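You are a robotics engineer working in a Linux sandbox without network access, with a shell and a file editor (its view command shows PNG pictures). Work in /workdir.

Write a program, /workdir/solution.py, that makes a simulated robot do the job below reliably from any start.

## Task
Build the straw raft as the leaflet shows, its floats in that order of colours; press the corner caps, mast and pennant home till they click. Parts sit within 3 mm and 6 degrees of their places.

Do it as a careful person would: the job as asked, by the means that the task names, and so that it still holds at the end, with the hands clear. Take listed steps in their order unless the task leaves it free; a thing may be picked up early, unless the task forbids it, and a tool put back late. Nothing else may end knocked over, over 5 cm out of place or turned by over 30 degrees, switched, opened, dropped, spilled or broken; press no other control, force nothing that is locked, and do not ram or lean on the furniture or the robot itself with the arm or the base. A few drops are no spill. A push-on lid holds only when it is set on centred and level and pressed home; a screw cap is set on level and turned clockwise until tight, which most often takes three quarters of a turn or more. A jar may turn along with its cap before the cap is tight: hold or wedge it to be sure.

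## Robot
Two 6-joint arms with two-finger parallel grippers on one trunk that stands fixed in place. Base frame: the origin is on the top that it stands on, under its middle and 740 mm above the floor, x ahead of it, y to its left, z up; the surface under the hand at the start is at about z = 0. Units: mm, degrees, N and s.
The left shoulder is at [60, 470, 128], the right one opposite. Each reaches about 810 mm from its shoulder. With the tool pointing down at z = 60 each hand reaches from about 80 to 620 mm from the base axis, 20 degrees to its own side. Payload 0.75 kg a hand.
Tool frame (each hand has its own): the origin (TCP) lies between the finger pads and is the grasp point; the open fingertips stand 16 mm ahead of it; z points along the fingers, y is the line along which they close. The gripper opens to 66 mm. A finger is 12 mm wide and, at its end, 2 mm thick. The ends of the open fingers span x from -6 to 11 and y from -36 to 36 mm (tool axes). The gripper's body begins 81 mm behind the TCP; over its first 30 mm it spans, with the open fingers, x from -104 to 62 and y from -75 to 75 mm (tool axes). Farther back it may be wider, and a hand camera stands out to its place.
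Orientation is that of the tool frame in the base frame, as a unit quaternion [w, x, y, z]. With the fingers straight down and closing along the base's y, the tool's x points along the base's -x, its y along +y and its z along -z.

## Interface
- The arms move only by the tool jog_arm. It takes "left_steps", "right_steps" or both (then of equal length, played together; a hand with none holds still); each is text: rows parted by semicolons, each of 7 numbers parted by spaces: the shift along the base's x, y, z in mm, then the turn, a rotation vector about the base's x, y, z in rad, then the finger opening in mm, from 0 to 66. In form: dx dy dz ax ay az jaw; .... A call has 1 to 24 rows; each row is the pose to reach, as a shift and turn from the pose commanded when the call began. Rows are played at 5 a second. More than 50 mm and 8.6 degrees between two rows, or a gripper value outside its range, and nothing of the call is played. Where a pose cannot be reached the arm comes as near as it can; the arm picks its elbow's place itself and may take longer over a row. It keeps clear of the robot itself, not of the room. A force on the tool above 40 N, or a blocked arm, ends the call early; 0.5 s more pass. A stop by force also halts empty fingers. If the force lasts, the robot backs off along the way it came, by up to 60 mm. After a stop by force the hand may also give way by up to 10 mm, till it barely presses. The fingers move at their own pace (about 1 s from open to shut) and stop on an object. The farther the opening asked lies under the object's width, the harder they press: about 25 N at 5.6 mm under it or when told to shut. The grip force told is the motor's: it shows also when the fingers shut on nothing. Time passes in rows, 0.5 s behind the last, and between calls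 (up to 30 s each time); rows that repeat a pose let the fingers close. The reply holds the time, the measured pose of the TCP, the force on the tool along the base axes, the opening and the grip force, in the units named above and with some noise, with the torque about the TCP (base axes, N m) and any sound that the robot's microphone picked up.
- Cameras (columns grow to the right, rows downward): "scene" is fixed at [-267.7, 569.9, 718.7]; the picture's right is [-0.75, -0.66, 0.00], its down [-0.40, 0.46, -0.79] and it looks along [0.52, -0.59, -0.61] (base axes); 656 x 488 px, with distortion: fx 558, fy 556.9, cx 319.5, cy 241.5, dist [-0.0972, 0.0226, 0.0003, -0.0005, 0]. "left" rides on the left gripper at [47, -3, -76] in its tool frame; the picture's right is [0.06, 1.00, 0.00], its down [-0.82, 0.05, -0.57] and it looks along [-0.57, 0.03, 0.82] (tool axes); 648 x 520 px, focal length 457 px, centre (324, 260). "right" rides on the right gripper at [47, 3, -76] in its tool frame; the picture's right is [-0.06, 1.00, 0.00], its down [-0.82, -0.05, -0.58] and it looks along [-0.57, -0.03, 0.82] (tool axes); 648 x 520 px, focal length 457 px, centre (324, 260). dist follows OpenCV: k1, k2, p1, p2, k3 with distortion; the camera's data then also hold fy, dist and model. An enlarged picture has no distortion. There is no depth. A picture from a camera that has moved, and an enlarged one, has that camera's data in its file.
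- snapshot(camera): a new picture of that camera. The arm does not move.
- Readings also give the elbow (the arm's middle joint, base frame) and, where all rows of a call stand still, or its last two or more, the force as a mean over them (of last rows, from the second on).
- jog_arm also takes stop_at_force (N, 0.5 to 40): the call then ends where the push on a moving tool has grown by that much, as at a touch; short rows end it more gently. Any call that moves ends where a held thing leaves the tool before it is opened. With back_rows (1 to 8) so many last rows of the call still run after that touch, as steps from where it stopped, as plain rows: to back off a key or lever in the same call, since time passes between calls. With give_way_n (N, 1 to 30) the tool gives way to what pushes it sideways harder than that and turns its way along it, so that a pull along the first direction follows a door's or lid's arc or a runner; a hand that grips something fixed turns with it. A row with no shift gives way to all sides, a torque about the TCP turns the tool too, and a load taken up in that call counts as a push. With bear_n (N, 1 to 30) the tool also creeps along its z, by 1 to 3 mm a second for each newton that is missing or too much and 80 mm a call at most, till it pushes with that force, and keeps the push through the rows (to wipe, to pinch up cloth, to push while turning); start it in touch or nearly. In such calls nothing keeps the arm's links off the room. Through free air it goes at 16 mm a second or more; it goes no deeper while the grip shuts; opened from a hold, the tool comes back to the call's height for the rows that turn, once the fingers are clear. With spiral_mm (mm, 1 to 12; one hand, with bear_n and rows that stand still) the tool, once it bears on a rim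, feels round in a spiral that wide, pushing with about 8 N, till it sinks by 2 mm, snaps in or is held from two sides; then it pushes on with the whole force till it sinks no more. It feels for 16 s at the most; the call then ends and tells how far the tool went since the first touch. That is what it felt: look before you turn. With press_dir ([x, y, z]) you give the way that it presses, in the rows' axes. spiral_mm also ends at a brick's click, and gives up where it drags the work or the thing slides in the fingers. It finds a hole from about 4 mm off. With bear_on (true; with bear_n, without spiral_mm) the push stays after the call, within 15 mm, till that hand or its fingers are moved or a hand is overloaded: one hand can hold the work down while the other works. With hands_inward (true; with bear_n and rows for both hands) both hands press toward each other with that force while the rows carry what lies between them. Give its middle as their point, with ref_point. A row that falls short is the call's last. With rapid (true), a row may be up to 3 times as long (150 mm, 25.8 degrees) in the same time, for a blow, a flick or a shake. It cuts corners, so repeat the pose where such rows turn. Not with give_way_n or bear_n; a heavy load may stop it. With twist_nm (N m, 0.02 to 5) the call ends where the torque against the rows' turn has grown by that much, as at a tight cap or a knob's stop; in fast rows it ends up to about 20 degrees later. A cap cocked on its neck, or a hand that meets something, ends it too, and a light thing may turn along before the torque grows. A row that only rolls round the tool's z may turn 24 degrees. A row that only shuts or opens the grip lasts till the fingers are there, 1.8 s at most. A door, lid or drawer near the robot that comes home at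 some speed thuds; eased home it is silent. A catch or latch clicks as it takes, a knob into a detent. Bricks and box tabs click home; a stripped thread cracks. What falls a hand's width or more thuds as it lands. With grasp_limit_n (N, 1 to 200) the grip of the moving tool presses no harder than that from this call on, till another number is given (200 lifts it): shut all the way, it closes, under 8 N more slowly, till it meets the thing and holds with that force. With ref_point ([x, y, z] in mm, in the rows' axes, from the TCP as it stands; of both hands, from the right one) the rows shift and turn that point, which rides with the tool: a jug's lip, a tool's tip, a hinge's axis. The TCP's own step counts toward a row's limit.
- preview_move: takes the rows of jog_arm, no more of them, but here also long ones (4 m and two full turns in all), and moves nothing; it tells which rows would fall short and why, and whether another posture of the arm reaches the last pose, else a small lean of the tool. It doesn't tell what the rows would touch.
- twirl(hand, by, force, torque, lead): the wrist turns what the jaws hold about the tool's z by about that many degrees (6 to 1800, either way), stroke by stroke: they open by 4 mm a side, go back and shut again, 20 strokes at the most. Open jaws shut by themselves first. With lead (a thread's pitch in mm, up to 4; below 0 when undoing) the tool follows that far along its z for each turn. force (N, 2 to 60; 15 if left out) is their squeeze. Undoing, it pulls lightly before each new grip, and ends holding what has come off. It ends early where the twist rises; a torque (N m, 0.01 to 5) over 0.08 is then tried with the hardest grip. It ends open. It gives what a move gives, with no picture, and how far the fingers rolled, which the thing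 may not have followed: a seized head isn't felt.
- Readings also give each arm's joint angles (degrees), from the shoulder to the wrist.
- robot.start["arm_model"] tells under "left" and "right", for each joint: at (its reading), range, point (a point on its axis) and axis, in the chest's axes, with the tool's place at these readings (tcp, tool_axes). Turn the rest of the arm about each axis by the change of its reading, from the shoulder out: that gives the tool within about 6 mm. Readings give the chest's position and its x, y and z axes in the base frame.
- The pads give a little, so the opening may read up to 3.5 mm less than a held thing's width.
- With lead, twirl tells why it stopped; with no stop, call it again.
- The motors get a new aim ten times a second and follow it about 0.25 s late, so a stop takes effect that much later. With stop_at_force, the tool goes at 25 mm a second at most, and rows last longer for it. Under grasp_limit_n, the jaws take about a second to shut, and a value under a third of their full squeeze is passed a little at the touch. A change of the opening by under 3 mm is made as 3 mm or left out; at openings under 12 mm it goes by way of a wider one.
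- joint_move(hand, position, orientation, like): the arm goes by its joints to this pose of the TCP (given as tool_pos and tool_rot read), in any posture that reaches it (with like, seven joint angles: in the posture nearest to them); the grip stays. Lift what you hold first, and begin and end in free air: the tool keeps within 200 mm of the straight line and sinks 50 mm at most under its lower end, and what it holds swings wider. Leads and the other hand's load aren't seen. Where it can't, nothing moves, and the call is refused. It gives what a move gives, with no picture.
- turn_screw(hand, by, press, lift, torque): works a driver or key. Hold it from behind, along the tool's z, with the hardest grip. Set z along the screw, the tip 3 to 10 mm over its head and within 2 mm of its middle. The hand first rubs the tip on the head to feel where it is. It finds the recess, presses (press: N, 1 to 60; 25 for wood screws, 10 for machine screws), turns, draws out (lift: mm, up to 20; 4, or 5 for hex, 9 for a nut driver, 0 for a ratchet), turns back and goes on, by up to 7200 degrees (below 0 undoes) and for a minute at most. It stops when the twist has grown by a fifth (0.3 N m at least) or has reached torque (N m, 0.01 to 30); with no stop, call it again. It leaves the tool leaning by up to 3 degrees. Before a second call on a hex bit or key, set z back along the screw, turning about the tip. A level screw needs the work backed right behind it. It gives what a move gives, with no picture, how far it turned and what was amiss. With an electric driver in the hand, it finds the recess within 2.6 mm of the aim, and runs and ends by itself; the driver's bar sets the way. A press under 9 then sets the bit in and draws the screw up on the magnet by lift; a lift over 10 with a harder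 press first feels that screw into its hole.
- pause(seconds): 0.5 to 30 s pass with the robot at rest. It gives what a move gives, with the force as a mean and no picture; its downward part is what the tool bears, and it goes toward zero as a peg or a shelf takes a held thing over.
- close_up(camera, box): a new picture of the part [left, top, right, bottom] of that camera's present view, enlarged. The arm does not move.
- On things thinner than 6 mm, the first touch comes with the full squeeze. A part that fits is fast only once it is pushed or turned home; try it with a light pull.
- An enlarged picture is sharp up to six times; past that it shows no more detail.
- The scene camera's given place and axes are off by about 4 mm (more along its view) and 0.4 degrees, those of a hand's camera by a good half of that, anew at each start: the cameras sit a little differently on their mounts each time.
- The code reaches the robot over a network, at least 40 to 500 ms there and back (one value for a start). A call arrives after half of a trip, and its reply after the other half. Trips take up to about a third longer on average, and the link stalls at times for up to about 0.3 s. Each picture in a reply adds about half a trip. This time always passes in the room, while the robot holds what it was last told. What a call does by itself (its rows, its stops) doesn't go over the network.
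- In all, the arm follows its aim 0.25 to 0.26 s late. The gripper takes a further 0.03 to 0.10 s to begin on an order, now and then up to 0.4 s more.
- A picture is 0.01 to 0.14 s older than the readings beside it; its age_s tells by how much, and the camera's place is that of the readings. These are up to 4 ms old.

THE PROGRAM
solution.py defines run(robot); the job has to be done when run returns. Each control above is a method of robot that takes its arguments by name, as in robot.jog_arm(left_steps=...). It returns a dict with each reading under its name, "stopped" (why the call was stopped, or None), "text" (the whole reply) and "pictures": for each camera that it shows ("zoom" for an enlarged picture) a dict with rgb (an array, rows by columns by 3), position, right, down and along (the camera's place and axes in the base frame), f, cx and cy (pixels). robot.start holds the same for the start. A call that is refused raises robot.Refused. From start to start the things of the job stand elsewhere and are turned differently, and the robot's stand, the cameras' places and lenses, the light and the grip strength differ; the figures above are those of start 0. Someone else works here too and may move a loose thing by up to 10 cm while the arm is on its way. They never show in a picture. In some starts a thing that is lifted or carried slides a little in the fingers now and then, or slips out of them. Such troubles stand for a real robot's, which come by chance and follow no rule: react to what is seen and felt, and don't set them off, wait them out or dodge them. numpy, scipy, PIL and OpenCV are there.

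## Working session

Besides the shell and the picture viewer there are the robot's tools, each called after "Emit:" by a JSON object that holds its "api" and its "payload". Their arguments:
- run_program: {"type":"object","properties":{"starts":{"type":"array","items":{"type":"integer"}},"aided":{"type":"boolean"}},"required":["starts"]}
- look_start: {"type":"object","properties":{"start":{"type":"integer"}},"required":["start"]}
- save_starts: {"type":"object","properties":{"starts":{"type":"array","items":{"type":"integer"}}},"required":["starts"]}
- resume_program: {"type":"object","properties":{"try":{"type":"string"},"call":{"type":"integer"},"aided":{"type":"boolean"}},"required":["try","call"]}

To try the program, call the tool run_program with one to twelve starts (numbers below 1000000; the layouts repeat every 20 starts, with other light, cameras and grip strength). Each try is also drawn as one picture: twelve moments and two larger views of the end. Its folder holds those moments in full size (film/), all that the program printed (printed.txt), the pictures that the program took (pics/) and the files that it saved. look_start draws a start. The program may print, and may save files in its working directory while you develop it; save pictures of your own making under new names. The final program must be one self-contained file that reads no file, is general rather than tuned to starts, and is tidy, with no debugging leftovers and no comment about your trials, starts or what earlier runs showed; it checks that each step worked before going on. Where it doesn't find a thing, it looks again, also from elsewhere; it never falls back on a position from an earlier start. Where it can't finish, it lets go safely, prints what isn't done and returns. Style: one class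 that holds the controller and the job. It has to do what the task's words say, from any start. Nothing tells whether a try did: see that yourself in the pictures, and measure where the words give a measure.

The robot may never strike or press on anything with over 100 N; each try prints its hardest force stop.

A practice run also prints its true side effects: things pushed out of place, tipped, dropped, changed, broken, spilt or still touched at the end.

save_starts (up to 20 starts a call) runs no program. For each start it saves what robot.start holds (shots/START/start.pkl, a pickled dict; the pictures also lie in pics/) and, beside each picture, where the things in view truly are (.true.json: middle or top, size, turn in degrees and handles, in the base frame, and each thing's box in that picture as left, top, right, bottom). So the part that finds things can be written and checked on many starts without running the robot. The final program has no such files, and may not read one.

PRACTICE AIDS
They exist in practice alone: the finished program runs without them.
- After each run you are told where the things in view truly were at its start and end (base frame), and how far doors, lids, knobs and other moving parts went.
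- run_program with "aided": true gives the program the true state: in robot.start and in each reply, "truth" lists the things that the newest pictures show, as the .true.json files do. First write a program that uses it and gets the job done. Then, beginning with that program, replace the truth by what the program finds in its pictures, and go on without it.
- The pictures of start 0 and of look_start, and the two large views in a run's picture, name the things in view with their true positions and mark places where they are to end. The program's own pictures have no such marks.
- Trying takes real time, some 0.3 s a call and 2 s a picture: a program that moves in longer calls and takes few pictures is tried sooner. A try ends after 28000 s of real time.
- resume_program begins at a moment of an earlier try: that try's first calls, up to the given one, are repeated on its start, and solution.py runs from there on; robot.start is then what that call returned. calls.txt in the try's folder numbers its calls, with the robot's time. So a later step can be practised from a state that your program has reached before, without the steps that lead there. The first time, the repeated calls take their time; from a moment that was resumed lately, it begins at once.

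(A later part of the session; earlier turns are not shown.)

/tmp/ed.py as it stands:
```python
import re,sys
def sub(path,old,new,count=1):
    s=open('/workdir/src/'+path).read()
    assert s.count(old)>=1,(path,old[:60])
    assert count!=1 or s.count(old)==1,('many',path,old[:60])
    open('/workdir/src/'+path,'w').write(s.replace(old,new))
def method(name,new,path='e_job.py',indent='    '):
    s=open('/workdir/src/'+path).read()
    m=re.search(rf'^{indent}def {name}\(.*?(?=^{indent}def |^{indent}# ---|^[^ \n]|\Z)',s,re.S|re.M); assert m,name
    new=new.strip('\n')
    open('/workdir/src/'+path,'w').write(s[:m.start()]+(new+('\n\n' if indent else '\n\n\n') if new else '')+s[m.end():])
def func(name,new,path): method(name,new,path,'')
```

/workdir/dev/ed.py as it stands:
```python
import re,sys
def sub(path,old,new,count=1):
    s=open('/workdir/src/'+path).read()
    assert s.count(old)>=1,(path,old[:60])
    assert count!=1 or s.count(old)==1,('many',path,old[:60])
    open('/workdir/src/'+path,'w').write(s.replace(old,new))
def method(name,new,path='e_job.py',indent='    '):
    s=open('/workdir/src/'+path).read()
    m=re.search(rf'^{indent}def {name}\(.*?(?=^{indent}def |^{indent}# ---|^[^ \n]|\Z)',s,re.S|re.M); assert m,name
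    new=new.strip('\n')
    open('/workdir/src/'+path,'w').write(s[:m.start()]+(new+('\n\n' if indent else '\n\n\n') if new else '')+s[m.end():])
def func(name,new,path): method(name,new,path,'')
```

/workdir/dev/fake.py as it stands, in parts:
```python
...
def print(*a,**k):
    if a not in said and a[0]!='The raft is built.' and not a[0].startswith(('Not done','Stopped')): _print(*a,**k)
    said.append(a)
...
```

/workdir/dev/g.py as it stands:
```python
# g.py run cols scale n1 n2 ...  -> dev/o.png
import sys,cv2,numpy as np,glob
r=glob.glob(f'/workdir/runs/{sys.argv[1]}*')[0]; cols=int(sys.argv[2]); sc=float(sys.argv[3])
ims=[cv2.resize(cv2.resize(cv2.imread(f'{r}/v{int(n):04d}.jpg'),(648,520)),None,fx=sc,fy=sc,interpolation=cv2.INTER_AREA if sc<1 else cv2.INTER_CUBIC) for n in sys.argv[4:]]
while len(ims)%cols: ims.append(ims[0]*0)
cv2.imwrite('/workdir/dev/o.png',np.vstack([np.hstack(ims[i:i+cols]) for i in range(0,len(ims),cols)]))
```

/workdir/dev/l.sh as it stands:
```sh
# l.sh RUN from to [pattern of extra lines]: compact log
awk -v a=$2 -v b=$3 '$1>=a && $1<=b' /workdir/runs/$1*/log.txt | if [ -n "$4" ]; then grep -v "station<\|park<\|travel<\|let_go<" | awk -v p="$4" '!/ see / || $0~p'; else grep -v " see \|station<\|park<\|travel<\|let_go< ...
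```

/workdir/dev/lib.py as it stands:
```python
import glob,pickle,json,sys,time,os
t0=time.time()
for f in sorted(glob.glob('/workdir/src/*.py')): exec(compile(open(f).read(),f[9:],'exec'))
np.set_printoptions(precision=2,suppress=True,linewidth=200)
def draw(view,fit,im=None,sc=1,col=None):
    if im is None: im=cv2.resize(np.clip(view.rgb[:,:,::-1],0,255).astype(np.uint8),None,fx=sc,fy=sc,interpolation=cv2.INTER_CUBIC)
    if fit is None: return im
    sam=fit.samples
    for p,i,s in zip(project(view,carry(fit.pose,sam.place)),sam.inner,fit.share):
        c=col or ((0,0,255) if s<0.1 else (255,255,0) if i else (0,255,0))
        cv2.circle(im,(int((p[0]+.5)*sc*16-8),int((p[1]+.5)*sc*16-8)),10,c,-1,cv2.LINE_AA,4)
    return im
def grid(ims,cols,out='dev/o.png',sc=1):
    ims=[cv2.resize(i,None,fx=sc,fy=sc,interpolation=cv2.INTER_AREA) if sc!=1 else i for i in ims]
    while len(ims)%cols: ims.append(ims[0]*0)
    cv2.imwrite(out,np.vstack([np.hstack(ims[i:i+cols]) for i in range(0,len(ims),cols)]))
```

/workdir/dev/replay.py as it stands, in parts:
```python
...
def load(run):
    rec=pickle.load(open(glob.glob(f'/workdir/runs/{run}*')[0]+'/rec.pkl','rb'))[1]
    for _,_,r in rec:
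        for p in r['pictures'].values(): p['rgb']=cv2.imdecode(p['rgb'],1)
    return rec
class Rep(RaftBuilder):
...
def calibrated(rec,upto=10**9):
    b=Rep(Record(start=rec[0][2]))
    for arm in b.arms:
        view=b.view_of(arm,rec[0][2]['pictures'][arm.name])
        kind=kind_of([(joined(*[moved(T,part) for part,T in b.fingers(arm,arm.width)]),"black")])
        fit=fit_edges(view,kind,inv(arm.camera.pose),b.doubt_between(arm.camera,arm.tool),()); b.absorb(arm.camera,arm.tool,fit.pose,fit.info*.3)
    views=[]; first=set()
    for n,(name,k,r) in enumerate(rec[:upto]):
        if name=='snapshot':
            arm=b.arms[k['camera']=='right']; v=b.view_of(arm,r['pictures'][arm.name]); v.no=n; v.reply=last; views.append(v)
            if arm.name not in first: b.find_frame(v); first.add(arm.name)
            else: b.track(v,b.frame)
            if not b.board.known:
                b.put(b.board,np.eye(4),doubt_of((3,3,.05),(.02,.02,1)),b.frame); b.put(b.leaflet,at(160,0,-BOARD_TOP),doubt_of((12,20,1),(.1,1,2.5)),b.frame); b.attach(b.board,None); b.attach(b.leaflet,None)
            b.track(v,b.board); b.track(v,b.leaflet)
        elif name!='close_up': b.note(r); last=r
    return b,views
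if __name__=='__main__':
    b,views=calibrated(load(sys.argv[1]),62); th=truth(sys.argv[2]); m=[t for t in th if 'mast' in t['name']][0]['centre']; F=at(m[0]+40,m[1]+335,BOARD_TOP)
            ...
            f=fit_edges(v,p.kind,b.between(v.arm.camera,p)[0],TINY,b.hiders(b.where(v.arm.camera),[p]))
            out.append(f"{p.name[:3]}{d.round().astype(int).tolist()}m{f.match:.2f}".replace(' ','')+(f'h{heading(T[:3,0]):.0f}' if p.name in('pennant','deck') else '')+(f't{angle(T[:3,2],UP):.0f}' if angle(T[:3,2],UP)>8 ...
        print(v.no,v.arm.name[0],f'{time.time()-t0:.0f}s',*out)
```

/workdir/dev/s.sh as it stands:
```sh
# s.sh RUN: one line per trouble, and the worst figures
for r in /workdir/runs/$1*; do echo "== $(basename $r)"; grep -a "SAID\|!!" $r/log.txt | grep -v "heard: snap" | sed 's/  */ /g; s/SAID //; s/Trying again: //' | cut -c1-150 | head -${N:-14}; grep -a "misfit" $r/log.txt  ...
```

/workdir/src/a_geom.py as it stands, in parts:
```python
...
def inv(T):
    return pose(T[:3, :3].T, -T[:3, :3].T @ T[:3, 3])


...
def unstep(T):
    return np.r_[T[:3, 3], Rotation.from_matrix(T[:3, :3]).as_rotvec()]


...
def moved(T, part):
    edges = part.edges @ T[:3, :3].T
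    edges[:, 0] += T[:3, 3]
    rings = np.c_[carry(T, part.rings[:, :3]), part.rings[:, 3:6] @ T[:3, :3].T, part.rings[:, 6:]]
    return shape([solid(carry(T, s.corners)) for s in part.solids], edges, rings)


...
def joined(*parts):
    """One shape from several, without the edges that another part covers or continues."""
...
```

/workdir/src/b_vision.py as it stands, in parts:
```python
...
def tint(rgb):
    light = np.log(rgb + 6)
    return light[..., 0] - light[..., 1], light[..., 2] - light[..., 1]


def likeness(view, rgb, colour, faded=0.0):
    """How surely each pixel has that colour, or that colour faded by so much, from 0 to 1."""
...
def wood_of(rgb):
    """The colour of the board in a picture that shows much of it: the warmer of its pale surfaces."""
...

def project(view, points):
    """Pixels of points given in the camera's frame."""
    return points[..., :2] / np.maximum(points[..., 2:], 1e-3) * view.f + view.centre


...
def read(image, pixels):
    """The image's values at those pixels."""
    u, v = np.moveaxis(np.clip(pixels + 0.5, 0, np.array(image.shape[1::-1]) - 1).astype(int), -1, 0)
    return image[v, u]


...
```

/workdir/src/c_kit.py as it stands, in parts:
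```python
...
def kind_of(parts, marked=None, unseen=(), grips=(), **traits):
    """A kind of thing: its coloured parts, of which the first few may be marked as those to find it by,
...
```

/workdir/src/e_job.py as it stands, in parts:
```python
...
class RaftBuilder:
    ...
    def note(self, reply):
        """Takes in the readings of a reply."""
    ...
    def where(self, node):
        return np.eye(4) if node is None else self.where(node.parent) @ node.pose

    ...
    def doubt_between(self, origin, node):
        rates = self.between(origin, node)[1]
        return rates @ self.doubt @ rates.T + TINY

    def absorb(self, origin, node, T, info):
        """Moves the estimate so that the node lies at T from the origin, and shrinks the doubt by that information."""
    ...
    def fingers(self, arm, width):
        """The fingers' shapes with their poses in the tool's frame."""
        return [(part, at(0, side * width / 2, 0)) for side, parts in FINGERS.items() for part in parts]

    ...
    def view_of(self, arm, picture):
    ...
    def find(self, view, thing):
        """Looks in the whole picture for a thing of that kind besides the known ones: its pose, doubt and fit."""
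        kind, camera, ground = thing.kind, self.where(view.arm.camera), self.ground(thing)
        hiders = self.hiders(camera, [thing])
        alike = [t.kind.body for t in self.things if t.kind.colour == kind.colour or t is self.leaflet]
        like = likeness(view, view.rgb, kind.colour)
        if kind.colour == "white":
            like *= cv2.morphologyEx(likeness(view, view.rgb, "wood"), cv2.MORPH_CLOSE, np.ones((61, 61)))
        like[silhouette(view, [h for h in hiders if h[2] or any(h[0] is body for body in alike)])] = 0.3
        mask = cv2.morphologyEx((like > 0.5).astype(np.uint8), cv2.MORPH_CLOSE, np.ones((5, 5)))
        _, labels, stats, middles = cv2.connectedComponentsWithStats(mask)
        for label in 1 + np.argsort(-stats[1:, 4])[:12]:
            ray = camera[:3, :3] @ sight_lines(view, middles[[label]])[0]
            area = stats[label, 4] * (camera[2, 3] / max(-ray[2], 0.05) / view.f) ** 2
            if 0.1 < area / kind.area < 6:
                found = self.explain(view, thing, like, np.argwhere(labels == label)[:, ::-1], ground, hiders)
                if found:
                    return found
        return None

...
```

Emit:
{"api": "run_program", "payload": {"starts": [50,33,39,29]}}

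```text
start 50: the program ran to its end; ended at 1082 s after 896 calls; force stops 0; side effects: none; picture: runs/020_start50/film.png
truly, at the start (base frame, mm): red float middle [295.0, 250.0, 23.0], turned -90.0 degrees; yellow float middle [381.0, 250.0, 23.0], turned -90.0 degrees; blue float middle [252.0, 250.0, 23.0], turned -90.0 degrees; blue float middle [424.0, 250.0, 23.0], turned -90.0 degrees; yellow float middle [467.0, 250.0, 23.0], turned -90.0 degrees; red float middle [338.0, 250.0, 23.0], turned -90.0 degrees; green clamp bar middle [385.0, -155.0, 27.0], turned -90.0 degrees; green clamp bar middle [385.0, -205.0, 27.0], turned -90.0 degrees; brown deck middle [199.0, -316.0, 18.0], turned -1.0 degrees; orange life ring middle [121.0, -72.0, 6.0], turned -139.0 degrees; striped sail middle [435.0, -330.0, 54.0], turned 0.0 degrees; black corner cap middle [207.0, -226.0, 9.0], turned 133.0 degrees; black corner cap middle [202.0, 56.0, 9.0], turned -109.0 degrees; black corner cap middle [188.0, 201.0, 9.0], turned -123.0 degrees; black corner cap middle [505.0, 39.0, 9.0], turned -101.0 degrees; purple mast middle [340.0, -335.0, 84.0], turned -90.0 degrees
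truly, at the end (base frame, mm): red float middle [314.0, 2.0, 23.0], turned -90.0 degrees; yellow float middle [340.0, 3.0, 23.0], turned -90.0 degrees; blue float middle [392.0, 2.0, 23.0], turned -90.0 degrees; blue float middle [366.0, 2.0, 23.0], turned -90.0 degrees; yellow float middle [419.0, 2.0, 23.0], turned -90.0 degrees; red float middle [445.0, 2.0, 23.0], turned -90.0 degrees; green clamp bar middle [380.0, 92.0, 40.0], turned -90.0 degrees; green clamp bar middle [379.0, -90.0, 40.0], turned -90.0 degrees; brown deck middle [380.0, 0.0, 49.0], turned -90.0 degrees; orange life ring middle [380.0, 44.0, 49.0], turned -28.0 degrees; striped sail middle [380.0, -24.0, 125.0], turned 87.0 degrees; black corner cap middle [292.0, -89.0, 47.0], turned 166.0 degrees; black corner cap middle [466.0, -90.0, 47.0], turned -155.0 degrees; black corner cap middle [293.0, 93.0, 47.0], turned -122.0 degrees; black corner cap middle [467.0, 92.0, 47.0], turned -157.0 degrees; purple mast middle [380.0, -25.0, 119.0], turned 3.0 degrees
896 The raft is built. | cpu 64

start 33: the program ran to its end; ended at 20 s after 12 calls; force stops 0; side effects: none; picture: runs/020_start33/film.png
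truly, at the start (base frame, mm): red float middle [295.0, 350.0, 23.0], turned -90.0 degrees; yellow float middle [381.0, 350.0, 23.0], turned -90.0 degrees; blue float middle [252.0, 350.0, 23.0], turned -90.0 degrees; blue float middle [424.0, 350.0, 23.0], turned -90.0 degrees; yellow float middle [467.0, 350.0, 23.0], turned -90.0 degrees; red float middle [338.0, 350.0, 23.0], turned -90.0 degrees; green clamp bar middle [240.0, 57.0, 19.0], turned 172.0 degrees; green clamp bar middle [385.0, -105.0, 27.0], turned -90.0 degrees; brown deck middle [385.0, -168.0, 28.0], turned 0.0 degrees; orange life ring middle [240.0, -313.0, 6.0], turned 36.0 degrees; striped sail middle [435.0, -230.0, 54.0], turned 0.0 degrees; black corner cap middle [195.0, 18.0, 9.0], turned 171.0 degrees; black corner cap middle [152.0, -158.0, 9.0], turned -46.0 degrees; black corner cap middle [509.0, 6.0, 9.0], turned -43.0 degrees; purple mast middle [340.0, -235.0, 84.0], turned -90.0 degrees; pink pennant middle [250.0, -154.0, 21.0], turned -90.0 degrees
truly, at the end (base frame, mm): red float middle [295.0, 350.0, 23.0], turned -90.0 degrees; yellow float middle [381.0, 350.0, 23.0], turned -90.0 degrees; blue float middle [252.0, 350.0, 23.0], turned -90.0 degrees; blue float middle [424.0, 350.0, 23.0], turned -90.0 degrees; yellow float middle [467.0, 350.0, 23.0], turned -90.0 degrees; red float middle [338.0, 350.0, 23.0], turned -90.0 degrees; green clamp bar middle [240.0, 57.0, 19.0], turned 172.0 degrees; green clamp bar middle [385.0, -105.0, 27.0], turned -90.0 degrees; brown deck middle [385.0, -168.0, 28.0], turned 0.0 degrees; orange life ring middle [240.0, -313.0, 6.0], turned 36.0 degrees; striped sail middle [435.0, -230.0, 54.0], turned 0.0 degrees; black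 corner cap middle [152.0, -158.0, 9.0], turned -46.0 degrees; black corner cap middle [192.0, 339.0, 9.0], turned 49.0 degrees; black corner cap middle [509.0, 6.0, 9.0], turned -43.0 degrees; purple mast middle [340.0, -235.0, 84.0], turned -90.0 degrees; straw raft board middle [360.0, 100.0, 20.0], turned -90.0 degrees
10 Stopped: the frame was not found. | 12 Not done: red float, yellow float, blue float, blue float, yellow float, red float, bar, bar, cap, cap, cap, cap, deck, ring, mast, sail, pennant. | cpu 7

start 39: the program ran to its end; ended at 24 s after 12 calls; force stops 0; side effects: none; picture: runs/020_start39/film.png
truly, at the start (base frame, mm): red float middle [245.0, 300.0, 23.0], turned -90.0 degrees; yellow float middle [331.0, 300.0, 23.0], turned -90.0 degrees; blue float middle [202.0, 300.0, 23.0], turned -90.0 degrees; blue float middle [374.0, 300.0, 23.0], turned -90.0 degrees; yellow float middle [417.0, 300.0, 23.0], turned -90.0 degrees; red float middle [288.0, 300.0, 23.0], turned -90.0 degrees; green clamp bar middle [420.0, -335.0, 13.0], turned -97.0 degrees; green clamp bar middle [194.0, -97.0, 21.0], turned -91.0 degrees; brown deck middle [136.0, -257.0, 16.0], turned -101.0 degrees; orange life ring middle [391.0, -359.0, 6.0], turned 3.0 degrees; striped sail middle [385.0, -280.0, 54.0], turned 0.0 degrees; black corner cap middle [159.0, 279.0, 9.0], turned -4.0 degrees; black corner cap middle [149.0, -19.0, 9.0], turned -31.0 degrees; black corner cap middle [314.0, -218.0, 18.0], turned 163.0 degrees; black corner cap middle [207.0, -59.0, 18.0], turned 8.0 degrees; purple mast middle [290.0, -285.0, 84.0], turned -90.0 degrees
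truly, at the end (base frame, mm): red float middle [245.0, 300.0, 23.0], turned -90.0 degrees; yellow float middle [331.0, 300.0, 23.0], turned -90.0 degrees; blue float middle [202.0, 300.0, 23.0], turned -90.0 degrees; blue float middle [374.0, 300.0, 23.0], turned -90.0 degrees; yellow float middle [417.0, 300.0, 23.0], turned -90.0 degrees; red float middle [288.0, 300.0, 23.0], turned -90.0 degrees; green clamp bar middle [420.0, -335.0, 13.0], turned -97.0 degrees; green clamp bar middle [194.0, -97.0, 21.0], turned -91.0 degrees; brown deck middle [136.0, -257.0, 16.0], turned -101.0 degrees; orange life ring middle [391.0, -359.0, 6.0], turned 3.0 degrees; striped sail middle [385.0, -280.0, 54.0], turned 0.0 degrees; black corner cap middle [159.0, 279.0, 9.0], turned -4.0 degrees; black corner cap middle [149.0, -19.0, 9.0], turned -31.0 degrees; black corner cap middle [314.0, -218.0, 18.0], turned 163.0 degrees; black corner cap middle [207.0, -59.0, 18.0], turned 8.0 degrees; purple mast middle [290.0, -285.0, 84.0], turned -90.0 degrees
10 Stopped: the frame was not found. | 12 Not done: red float, yellow float, blue float, blue float, yellow float, red float, bar, bar, cap, cap, cap, cap, deck, ring, mast, sail, pennant. | cpu 7

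start 29: the program ran to its end; ended at 1219 s after 940 calls; force stops 0; side effects: none; picture: runs/020_start29/film.png
truly, at the start (base frame, mm): red float middle [295.0, 250.0, 23.0], turned -90.0 degrees; yellow float middle [381.0, 250.0, 23.0], turned -90.0 degrees; blue float middle [252.0, 250.0, 23.0], turned -90.0 degrees; blue float middle [424.0, 250.0, 23.0], turned -90.0 degrees; yellow float middle [467.0, 250.0, 23.0], turned -90.0 degrees; red float middle [338.0, 250.0, 23.0], turned -90.0 degrees; green clamp bar middle [284.0, -152.0, 24.0], turned -98.0 degrees; green clamp bar middle [311.0, -428.0, 10.0], turned -125.0 degrees; brown deck middle [385.0, -268.0, 28.0], turned 0.0 degrees; striped sail middle [435.0, -330.0, 54.0], turned 0.0 degrees; black corner cap middle [148.0, -147.0, 9.0], turned -58.0 degrees; black corner cap middle [510.0, -19.0, 8.0], turned 97.0 degrees; purple mast middle [340.0, -335.0, 84.0], turned -90.0 degrees; pink pennant middle [250.0, -254.0, 21.0], turned -90.0 degrees; white raft frame middle [380.0, 0.0, 29.0], turned -90.0 degrees; straw raft board middle [360.0, 0.0, 20.0], turned -90.0 degrees
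truly, at the end (base frame, mm): red float middle [313.0, 2.0, 23.0], turned -90.0 degrees; yellow float middle [340.0, 2.0, 23.0], turned -90.0 degrees; yellow float middle [417.0, 2.0, 23.0], turned -90.0 degrees; red float middle [444.0, 2.0, 23.0], turned -90.0 degrees; green clamp bar middle [378.0, -90.0, 40.0], turned -90.0 degrees; brown deck middle [378.0, 0.0, 49.0], turned -90.0 degrees; striped sail middle [377.0, -25.0, 125.0], turned 86.0 degrees; black corner cap middle [292.0, -89.0, 47.0], turned -98.0 degrees; black corner cap middle [466.0, -90.0, 47.0], turned -112.0 degrees; purple mast middle [378.0, -25.0, 119.0], turned -17.0 degrees; pink pennant middle [382.0, -39.0, 194.0], turned -74.0 degrees
468 the cap is no longer where it was. | 940 The raft is built. | cpu 82
```

```bash
cd /workdir; cat runs/020_start33/log.txt | cut -c1-170 | head -24; ls runs/020_start33 runs/020_start39 | tr '\n' ' '; python3 - <<'E'
import cv2,numpy as np,glob
ims=[cv2.resize(cv2.imread(f),None,fx=.66,fy=.66,interpolation=cv2.INTER_AREA) for r in('33','39') for f in sorted(glob.glob(f'runs/020_start{r}/v*.jpg'))[1:4]]
cv2.imwrite('dev/o.png',np.vstack([np.hstack(ims[:3]),np.hstack(ims[3:])]))
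E
```

```text
  0     0    see l0 hand n234 m1.00 d[-1.6  2.5  3.6][0.1 0.  0.1] sd2.5>[0.1 0.1 0.3][0.2 0.2 0.1]
  0     0    see r1000 hand n234 m1.00 d[-0.2 -0.3  1.1][-0.2  0.1 -0.2] sd2.5>[0.1 0.1 0.3][0.2 0.2 0.1]
  1     4  park<0 right   tcp[ 229 -402  259] lean6 w66.1 f[5 3 5]
  2     6  station<1 left -> True  tcp[210 114 274] lean3 w66.1 f[ 1 -1 -5]
  3     6  station<3 left -> False  tcp[210 114 274] lean3 w66.1 f[ 1 -1 -5]
  4     8  park<3 right   tcp[ 231 -398  247] lean4 w66.1 f[-1  1  4]
  4     8  station<4 left -> False  tcp[210 114 275] lean3 w66.1 f[ 0 -2 -5]
  5    10  station<4 left -> True  tcp[138 232 278] lean4 w66.1 f[ 2 -7  5]
  7    12  station<6 left -> True  tcp[255  87 222] lean16 w66.1 f[-5  9 -4]
  9    15  station<8 left -> True  tcp[270 181 279] lean5 w66.1 f[ 0 -2 -4]
 10    15 calibrate<0 -> ERR the frame was not found 
 10    15 SAID Stopped: the frame was not found.
 11    18 park<10 left   tcp[227 401 254] lean5 w66.1 f[ 2 -3  4]
 12    20 park<11 right   tcp[ 228 -400  252] lean6 w66.1 f[ 0  1 -5]
 12    20 SAID Not done: red float, yellow float, blue float, blue float, yellow float, red float, bar, bar, cap, cap, cap, cap, deck, ring, mast, sail, pennant.
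runs/020_start33: calls.txt film film.png log.txt pics printed.txt rec.pkl solution.py v0000.jpg v0003.jpg v0006.jpg v0008.jpg v0010.jpg v1000.jpg  runs/020_start39: calls.txt film film.png log.txt pics printed.txt rec.pkl solution.py v0000.jpg v0003.jpg v0006.jpg v0008.jpg v0010.jpg v1000.jpg 
```

View /workdir/dev/o.png

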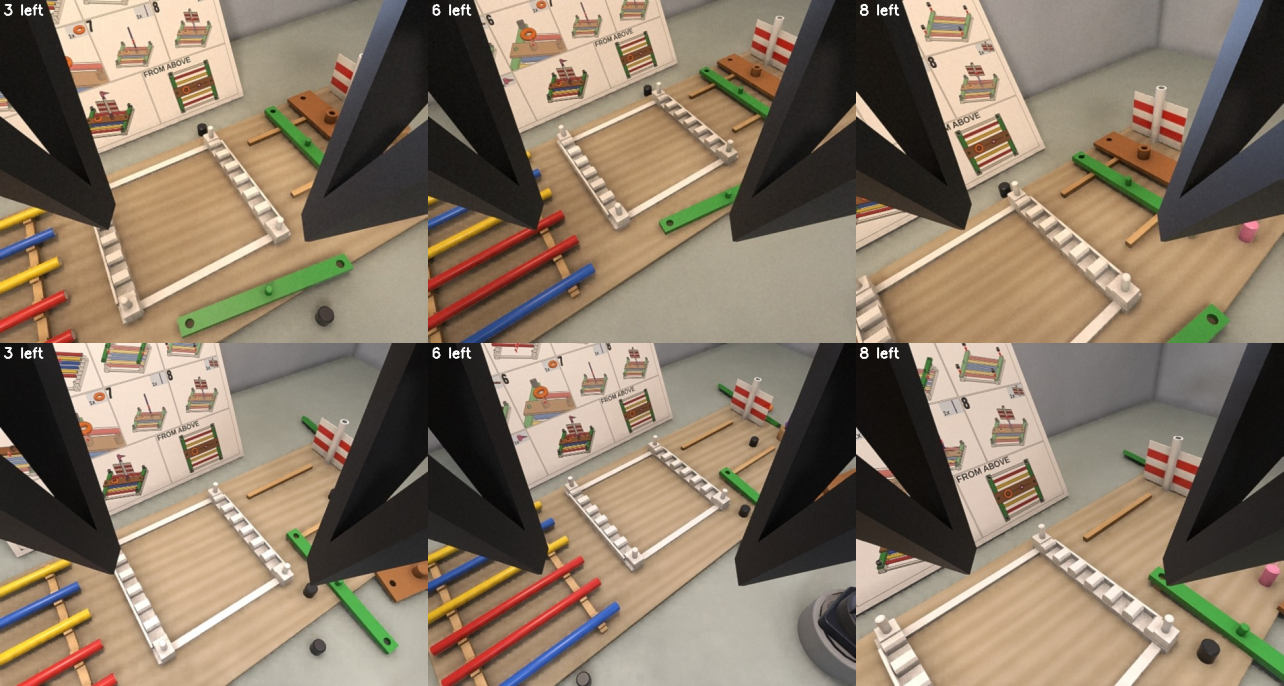

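```bash
cd /workdir && cat > /tmp/t.py <<'E'
exec(open('/workdir/dev/lib.py').read())
ims=[]
for run in ('020_start33','020_start39','020_start29','020_start50'):
    rec=pickle.load(open(f'runs/{run}/rec.pkl','rb'))[1]
    r=[r for n,k,r in rec if n=='snapshot'][0]; p=list(r['pictures'].values())[0]
    rgb=cv2.GaussianBlur(cv2.imdecode(p['rgb'],1).astype(np.float32),(0,0),.6); w=wood_of(rgb); v=Record(wood=w)
    a,b=tint(rgb); print(run,w,tint(w))
    H=np.histogram2d(a.ravel(),b.ravel(),bins=260,range=[(-.3,.7),(-.7,.3)])[0]; H=cv2.applyColorMap(np.clip(np.log1p(H)*32,0,255).astype(np.uint8),cv2.COLORMAP_TURBO)
    ta,tb=tint(w); cv2.circle(H,(int((tb+.7)*260),int((ta+.3)*260)),5,(255,255,255),1)
    m=np.dstack([likeness(v,rgb,'white')*255,likeness(v,rgb,'wood')*255,likeness(v,rgb,'brown')*255]).astype(np.uint8)[::-1,::-1]
    ims.append(np.vstack([cv2.resize(m,(324,260)),cv2.resize(H,(324,260))]))
grid(ims,4)
E
python3 /tmp/t.py
```

```text
020_start33 [179.18 144.43 105.55] (np.float32(0.20778465), np.float32(-0.29904938))
020_start39 [196.24 165.51 130.49] (np.float32(0.16478777), np.float32(-0.22842741))
020_start29 [158.84 133.51 103.14] (np.float32(0.16683578), np.float32(-0.24548388))
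020_start50 [131.55 115.01  94.79] (np.float32(0.12805986), np.float32(-0.18288517))
```

View /workdir/dev/o.png

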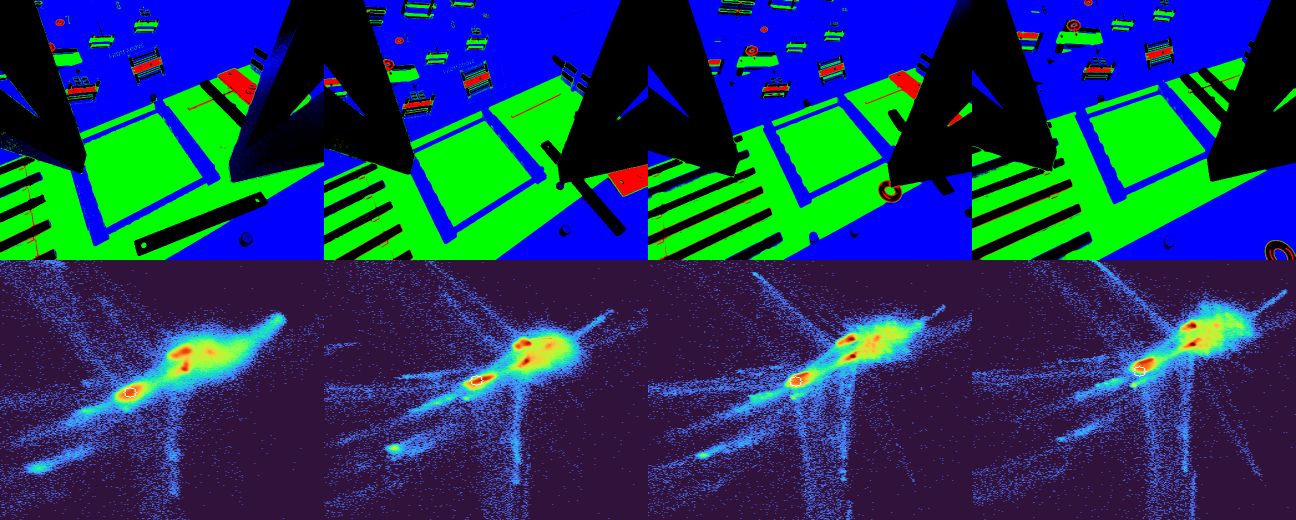

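```bash
cd /workdir && cat > dev/frame.py <<'E'
exec(open('/workdir/dev/replay.py').read().split("if __name__")[0])
ims=[]; _f=fit_edges; _g=guess_pose
for run in sys.argv[1:]:
    rec=load(run); b=Rep(Record(start=rec[0][2]))
    for arm in b.arms:
        view=b.view_of(arm,rec[0][2]['pictures'][arm.name])
        kind=kind_of([(joined(*[moved(T,part) for part,T in b.fingers(arm,arm.width)]),"black")])
        fit=fit_edges(view,kind,inv(arm.camera.pose),b.doubt_between(arm.camera,arm.tool),()); b.absorb(arm.camera,arm.tool,fit.pose,fit.info*.3)
    for n,(name,k,r) in enumerate(rec[:16]):
        if name=='snapshot':
            arm=b.arms[k['camera']=='right']; v=b.view_of(arm,r['pictures'][arm.name]); out=[]
            def fit_edges(*a,**k):
                f=_f(*a,**k); out.append(f and f'm{f.match:.2f}'); f and len(out)<3 and ims.append(draw(v,f)[::-1,::-1]); return f
            def guess_pose(*a):
                g=_g(*a); out.append(f'cover{g[1]:.2f}'); return g
            t0=time.time(); o=b.find(v,b.frame); fit_edges=_f; cam=b.where(arm.camera)
            print(run,n,arm.name,out,o and (unstep(inv(o.pose)@cam@o.fit.pose)*[1,1,1,57,57,57]).round(1),f'{time.time()-t0:.1f}s')
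        elif name!='close_up': b.note(r)
ims and grid(ims[:6],3,sc=.66)
E
python3 dev/frame.py 020_start33 020_start39
```

```text
020_start33 3 left ['cover0.81', 'm0.19', 'cover0.84', 'm0.79'] [ 0.6 -1.7 -3.8 -3.1  2.7 -1.3] 0.5s
020_start33 6 left ['cover0.99', 'm0.26'] None 0.3s
020_start33 8 left ['cover0.74', 'm0.28', 'cover0.64', 'cover0.91', 'm0.18', 'cover0.65', 'm0.28'] None 0.6s
020_start33 10 left ['cover0.93', 'm0.18', 'cover0.58', 'm0.15'] None 0.5s
020_start39 3 left ['cover0.84', 'm0.17', 'cover0.56', 'm0.16'] None 0.5s
020_start39 6 left ['cover0.92', 'm0.18', 'cover0.35'] None 0.4s
020_start39 8 left ['cover0.87', 'm0.24', 'cover0.44', 'cover0.83', 'm0.30', 'cover0.84', 'm0.28'] None 0.7s
020_start39 10 left [] None 0.1s
```

View /workdir/dev/o.png

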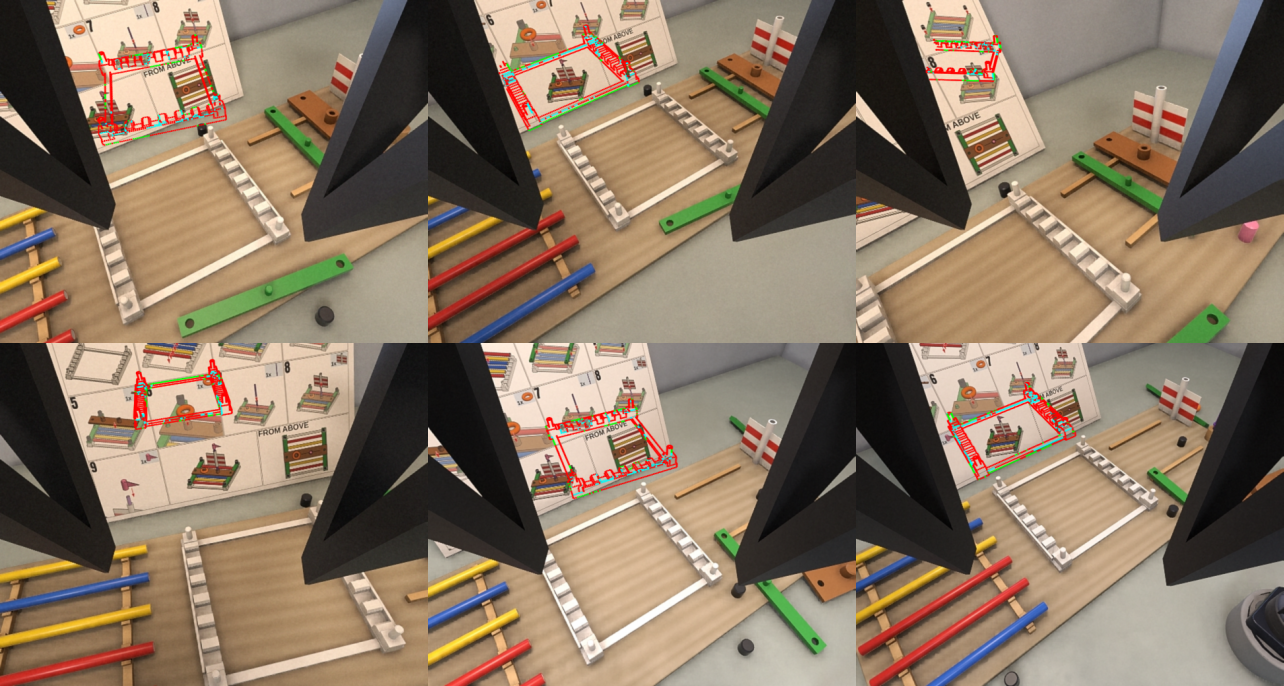

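```bash
cd /workdir && cat > /tmp/e.py <<'E'
exec(open('/workdir/dev/ed.py').read())
sub('e_job.py','''            like *= cv2.morphologyEx(likeness(view, view.rgb, "wood"), cv2.MORPH_CLOSE, np.ones((61, 61)))
''','''            like *= board_in(view)
''')
sub('b_vision.py','''def project(view, points):''','''def board_in(view):
    """The pixels of the board and of what lies on it, without the boards that are drawn on the leaflet."""
    wood = (likeness(view, view.rgb, "wood") > 0.5).astype(np.uint8)
    _, labels, stats, _ = cv2.connectedComponentsWithStats(cv2.morphologyEx(wood, cv2.MORPH_OPEN, np.ones((5, 5))))
    large = (stats[labels, 4] > 0.25 * stats[1:, 4].max(initial=0)) & (labels > 0)
    wood &= cv2.dilate(large.astype(np.uint8), np.ones((71, 71)))
    return cv2.morphologyEx(wood, cv2.MORPH_CLOSE, np.ones((51, 51)))


def project(view, points):''')
E
python3 /tmp/e.py; python3 dev/frame.py 020_start33 020_start39 020_start29 020_start50 019_start20 019_start30 | cut -c1-150; bash dev/s.sh 020_start[25]; W=200 dev/l.sh 020_start29 835 940 "sail|penn" | tail -42
```

```text
020_start33 3 left ['cover0.84', 'm0.81'] [ 0.9 -0.8 -3.8 -3.1  2.7  0.2] 0.3s
020_start33 6 left ['cover0.87', 'm0.76'] [-1.6 -1.7 -2.6 -2.9  2.9 -1.8] 0.3s
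020_start33 8 left ['cover0.70', 'm0.80'] [-0.8 -0.8 -3.  -3.   2.3 -0.9] 0.3s
020_start33 10 left ['cover0.75', 'm0.84'] [-1.4 -1.2  3.5 -3.6  2.  -0.3] 0.3s
020_start39 3 left ['cover0.86', 'm0.84'] [-0.3 -0.6 -0.1  0.9 -0.3 -0.8] 0.3s
020_start39 6 left ['cover0.83', 'm0.83'] [-0.2  0.3 -0.9  0.7 -0.4 -0.4] 0.3s
020_start39 8 left ['cover0.67', 'm0.86'] [-0.4 -0.8 -0.9  0.3  0.2  0.3] 0.3s
020_start39 10 left ['cover0.81', 'm0.95'] [-0.1 -1.1 -2.  -0.7  0.2  1. ] 0.3s
020_start29 3 left ['cover0.88', 'm0.78'] [-0.5 -0.7 -1.7 -1.5  2.2 -0.4] 0.4s
020_start29 8 left ['cover0.87', 'm0.74'] [-1.8  3.8  7.1 -2.5  1.6  0. ] 0.3s
020_start29 14 right ['cover0.85', 'm0.85'] [-0.  -0.8  0.2 -1.4  0.2 -0.6] 0.3s
020_start50 3 left ['cover0.88', 'm0.89'] [-0.4  0.7 -1.   0.8  0.1 -0.2] 0.3s
020_start50 7 left ['cover0.95', 'm0.87'] [ 0.3 -2.  -0.5  0.1 -0.1  0.1] 0.3s
020_start50 11 left [] None 0.1s
020_start50 14 right ['cover0.74', 'm0.80'] [-1.9 -9.3 16.4  0.8 -3.7 -4.8] 0.3s
019_start20 3 left ['cover0.82', 'm0.68'] [ 7.2 -5.1 11.2  0.2  3.3 -1. ] 0.3s
019_start20 6 left ['cover0.76', 'm0.74'] [-9.2 17.1 17.  -0.3 -3.5 -0.9] 0.3s
019_start20 8 left ['cover0.72', 'm0.71'] [-1.2  2.7  9.5  0.5 -3.8  0.1] 0.4s
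019_start20 10 left ['cover0.85', 'm0.73'] [-0.1 -0.2 -0.8  0.9 -3.4  0.1] 0.4s
019_start20 13 left [] None 0.1s
019_start30 3 left ['cover0.92', 'm0.71'] [-0.3 -0.8 -1.8  0.6  0.2 -0.5] 0.3s
019_start30 7 left ['cover0.96', 'm0.80'] [-0.6 -1.9 -1.1 -0.2  0.   0.1] 0.4s
019_start30 12 right ['cover0.70', 'm0.79'] [ -5.7 -10.7  18.2   1.3  -3.7  -3.3] 0.3s
019_start30 15 right ['cover0.90', 'm0.68'] [-1.5 -2.3 -2.4 -1.4 -3.6 -1.5] 0.4s
== 020_start29
468 607 the cap is no longer where it was.
940 1219 The raft is built.
r [ 0.1 -0.7 -0.3] 0.1; y [0.8 0.5 0. ] 0.1; b [ 0.7 0.3 -0.4] 0.1; b [0.2 0.1 0.1] 0.2; y [ 0.9 -0.2 -0. ] 0.3; r [ 0.5 0.3 -0.3] 0.3; bar [-0.7 -0.2 0.1] 0.3; bar [-0.3 0.2 0.2] 0.1; deck [ 0.4 -0.6 0.5] 1.0; ring [-0.1 1. 0.4] 1.0; sail [0.2 0.7 0.8] 3.6; 
== 020_start50
896 1082 The raft is built.
r [ 0.5 -0.6 0. ] 0.1; y [ 0.2 -0.2 0.4] 0.2; b [ 0.8 0.3 -0.2] 0.1; b [0.4 0.3 0.1] 0.1; y [ 0.8 0. -0.1] 0.0; r [ 0.5 -0.4 -0.2] 0.1; bar [-0.7 -0.6 -0.1] 0.1; bar [ 0.6 -0.1 -0.2] 0.1; deck [ 0.6 0.2 -0.1] 0.5; ring [ 0.4 0.3 -0. ] 0.4; sail [ 0.2 -0.5 0.9] 2.5; 
836 see r836 sail n190 m0.74 d[-1. -1. 1.6][0.2 0.3 0.1] sd2.4>[0.5 0.3 0.6][0.2 0.2 0.2]
847 ease 0: 57/2.4s0.7 34/2.7 29/3.0 22/1.1 18/0.6 14/0.9 12/0.4 9/0.4 6/0.8 4/1.1 1/0.6 -1/0.3
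849 pick<834 right sail k0 tcp[ 428 -331 145] lean30 w12.5 f[ 0 0 -7]
853 see l853 sail n279 m0.79 d[-0.4 0.1 0.7][ 0.2 -0.1 -1.2] sd1.8>[0.8 0.2 0.2][0.2 0.3 0.2]
854 see r854 sail n167 m0.76 d[ 0.7 -0.2 -0. ][-0.2 -0. -0.1] sd0.8>[0.2 0.1 0.2][0.1 0.1 0.1]
855 ease 131: 142/5.6s0.9 141/2.0F10
856 see l856 sail n274 m0.70 d[-0.3 0.2 -0.5][0.1 0.1 0.2] sd0.8>[0.4 0.1 0.1][0.2 0.3 0.1]
864 ease 118: 141/2.3F10 140/1.9F9 133/1.0F10 130/0.3F10 128/0.7F10 126/0.4F9 123/0.4F9 120/0.4F9 118/0.4F8
868 ease 107: 118/0.4F8 115/0.8F9 113/0.5F9 110/0.1F9 108/0.3F8
883 ease 2: 108/0.3F8 83/1.7 58/1.3 40/1.5 31/1.3 24/1.4 21/1.1 18/0.9 17/0.2 14/0.6 13/0.2 11/0.3 9/0.4 6/0.4 4/0.4s0.7 2/0.2s0.8
887 see l887 sail n321 m0.75 d[ 0.7 0.3 -0.8][ 0.9 0.9 -2.8] sd1.7>[0.9 0.3 0.8][0.2 0.4 0.2]
888 see r888 sail n169 m0.73 d[-0.1 0.1 0. ][-0. 0.1 -0.1] sd0.9>[0.2 0.1 0.2][0.1 0.2 0.1]
888 misfit sail [0.2 0.7 0.8] 3.6
888 insert<849 right sail tcp[360 -50 223] lean32 w66.0 f[0 0 1]
888 ADVANCE pennant
890 see r890 pennant n119 m0.91 d[-0.2 -0.4 -0.2][-0.6 0.2 -0.3] sd0.9>[0.4 0.1 0.6][0.3 0.4 0.2]
902 ease 0: 66/2.7 59/1.1s1.1 40/1.0 28/1.5 21/0.2 16/0.5 14/0.5 11/0.4 9/0.3 6/0.9 3/0.2 1/0.2 -2/0.8
904 pick<888 right pennant k0 tcp[ 245 -237 77] lean20 w12.9 f[ 1 0 -7]
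906 see l906 pennant n53 m0.97 d[-0.2 0.4 0.2][0.3 0.1 0.1] sd1.4>[1. 0.6 0.6][0.6 1. 2.3]
907 MISS r907 pennant n102 m0.41
909 ease 28: 36/4.3 36/4.7 26/4.0s0.9F8
910 see l910 pennant n63 m0.83 d[ 0.3 -0.2 -0.5][ 0.1 0.2 -0. ] sd1.1>[1. 0.5 0.5][0.5 0.8 1.8]
914 ease 15: 26/3.9F8 21/3.1s1.0F9 19/1.5s1.0F8 17/0.7s1.0F9 15/1.0s1.1
923 ease 15: 37/0.6s1.1 34/0.7F8 30/1.1F8 29/0.4F9 25/0.3F7 22/0.4F7 20/0.7F8 18/0.9 14/0.4
928 ease 4: 14/0.4 12/0.3F8 11/0.4F8 7/0.5 5/0.7 3/0.6
929 ease 2: 3/0.6 1/0.7
932 !! heard: snap
933 press 208.1F6 207.9F9 207.5F11 206.7F13 206.8F-3
937 see l937 pennant n129 m0.74 d[-0.8 0.8 0.1][-1.3 -0.9 -0.2] sd1.6>[1.3 0.5 0.8][0.6 0.9 1. ]
938 MISS r938 frame n163 m0.43
938 see r938 pennant n126 m0.66 d[-1. 0.4 0.6][ 0.4 -0.2 1.1] sd1.3>[0.2 0.1 0.2][0.2 0.3 0.3]
938 insert<904 right pennant tcp[375 -43 248] lean20 w65.7 f[6 6 4]
940 SAID The raft is built.
```

```bash
cd /workdir && python3 dev/g.py 020_start29 3 0.66 890 906 907 910 937 938; ls runs/020_start29/film | tr '\n' ' '
```

```text
00_0s.png 01_43s.png 02_98s.png 03_140s.png 04_196s.png 05_302s.png 06_418s.png 07_645s.png 08_756s.png 09_886s.png 10_1092s.png 11_1219s.png 
```

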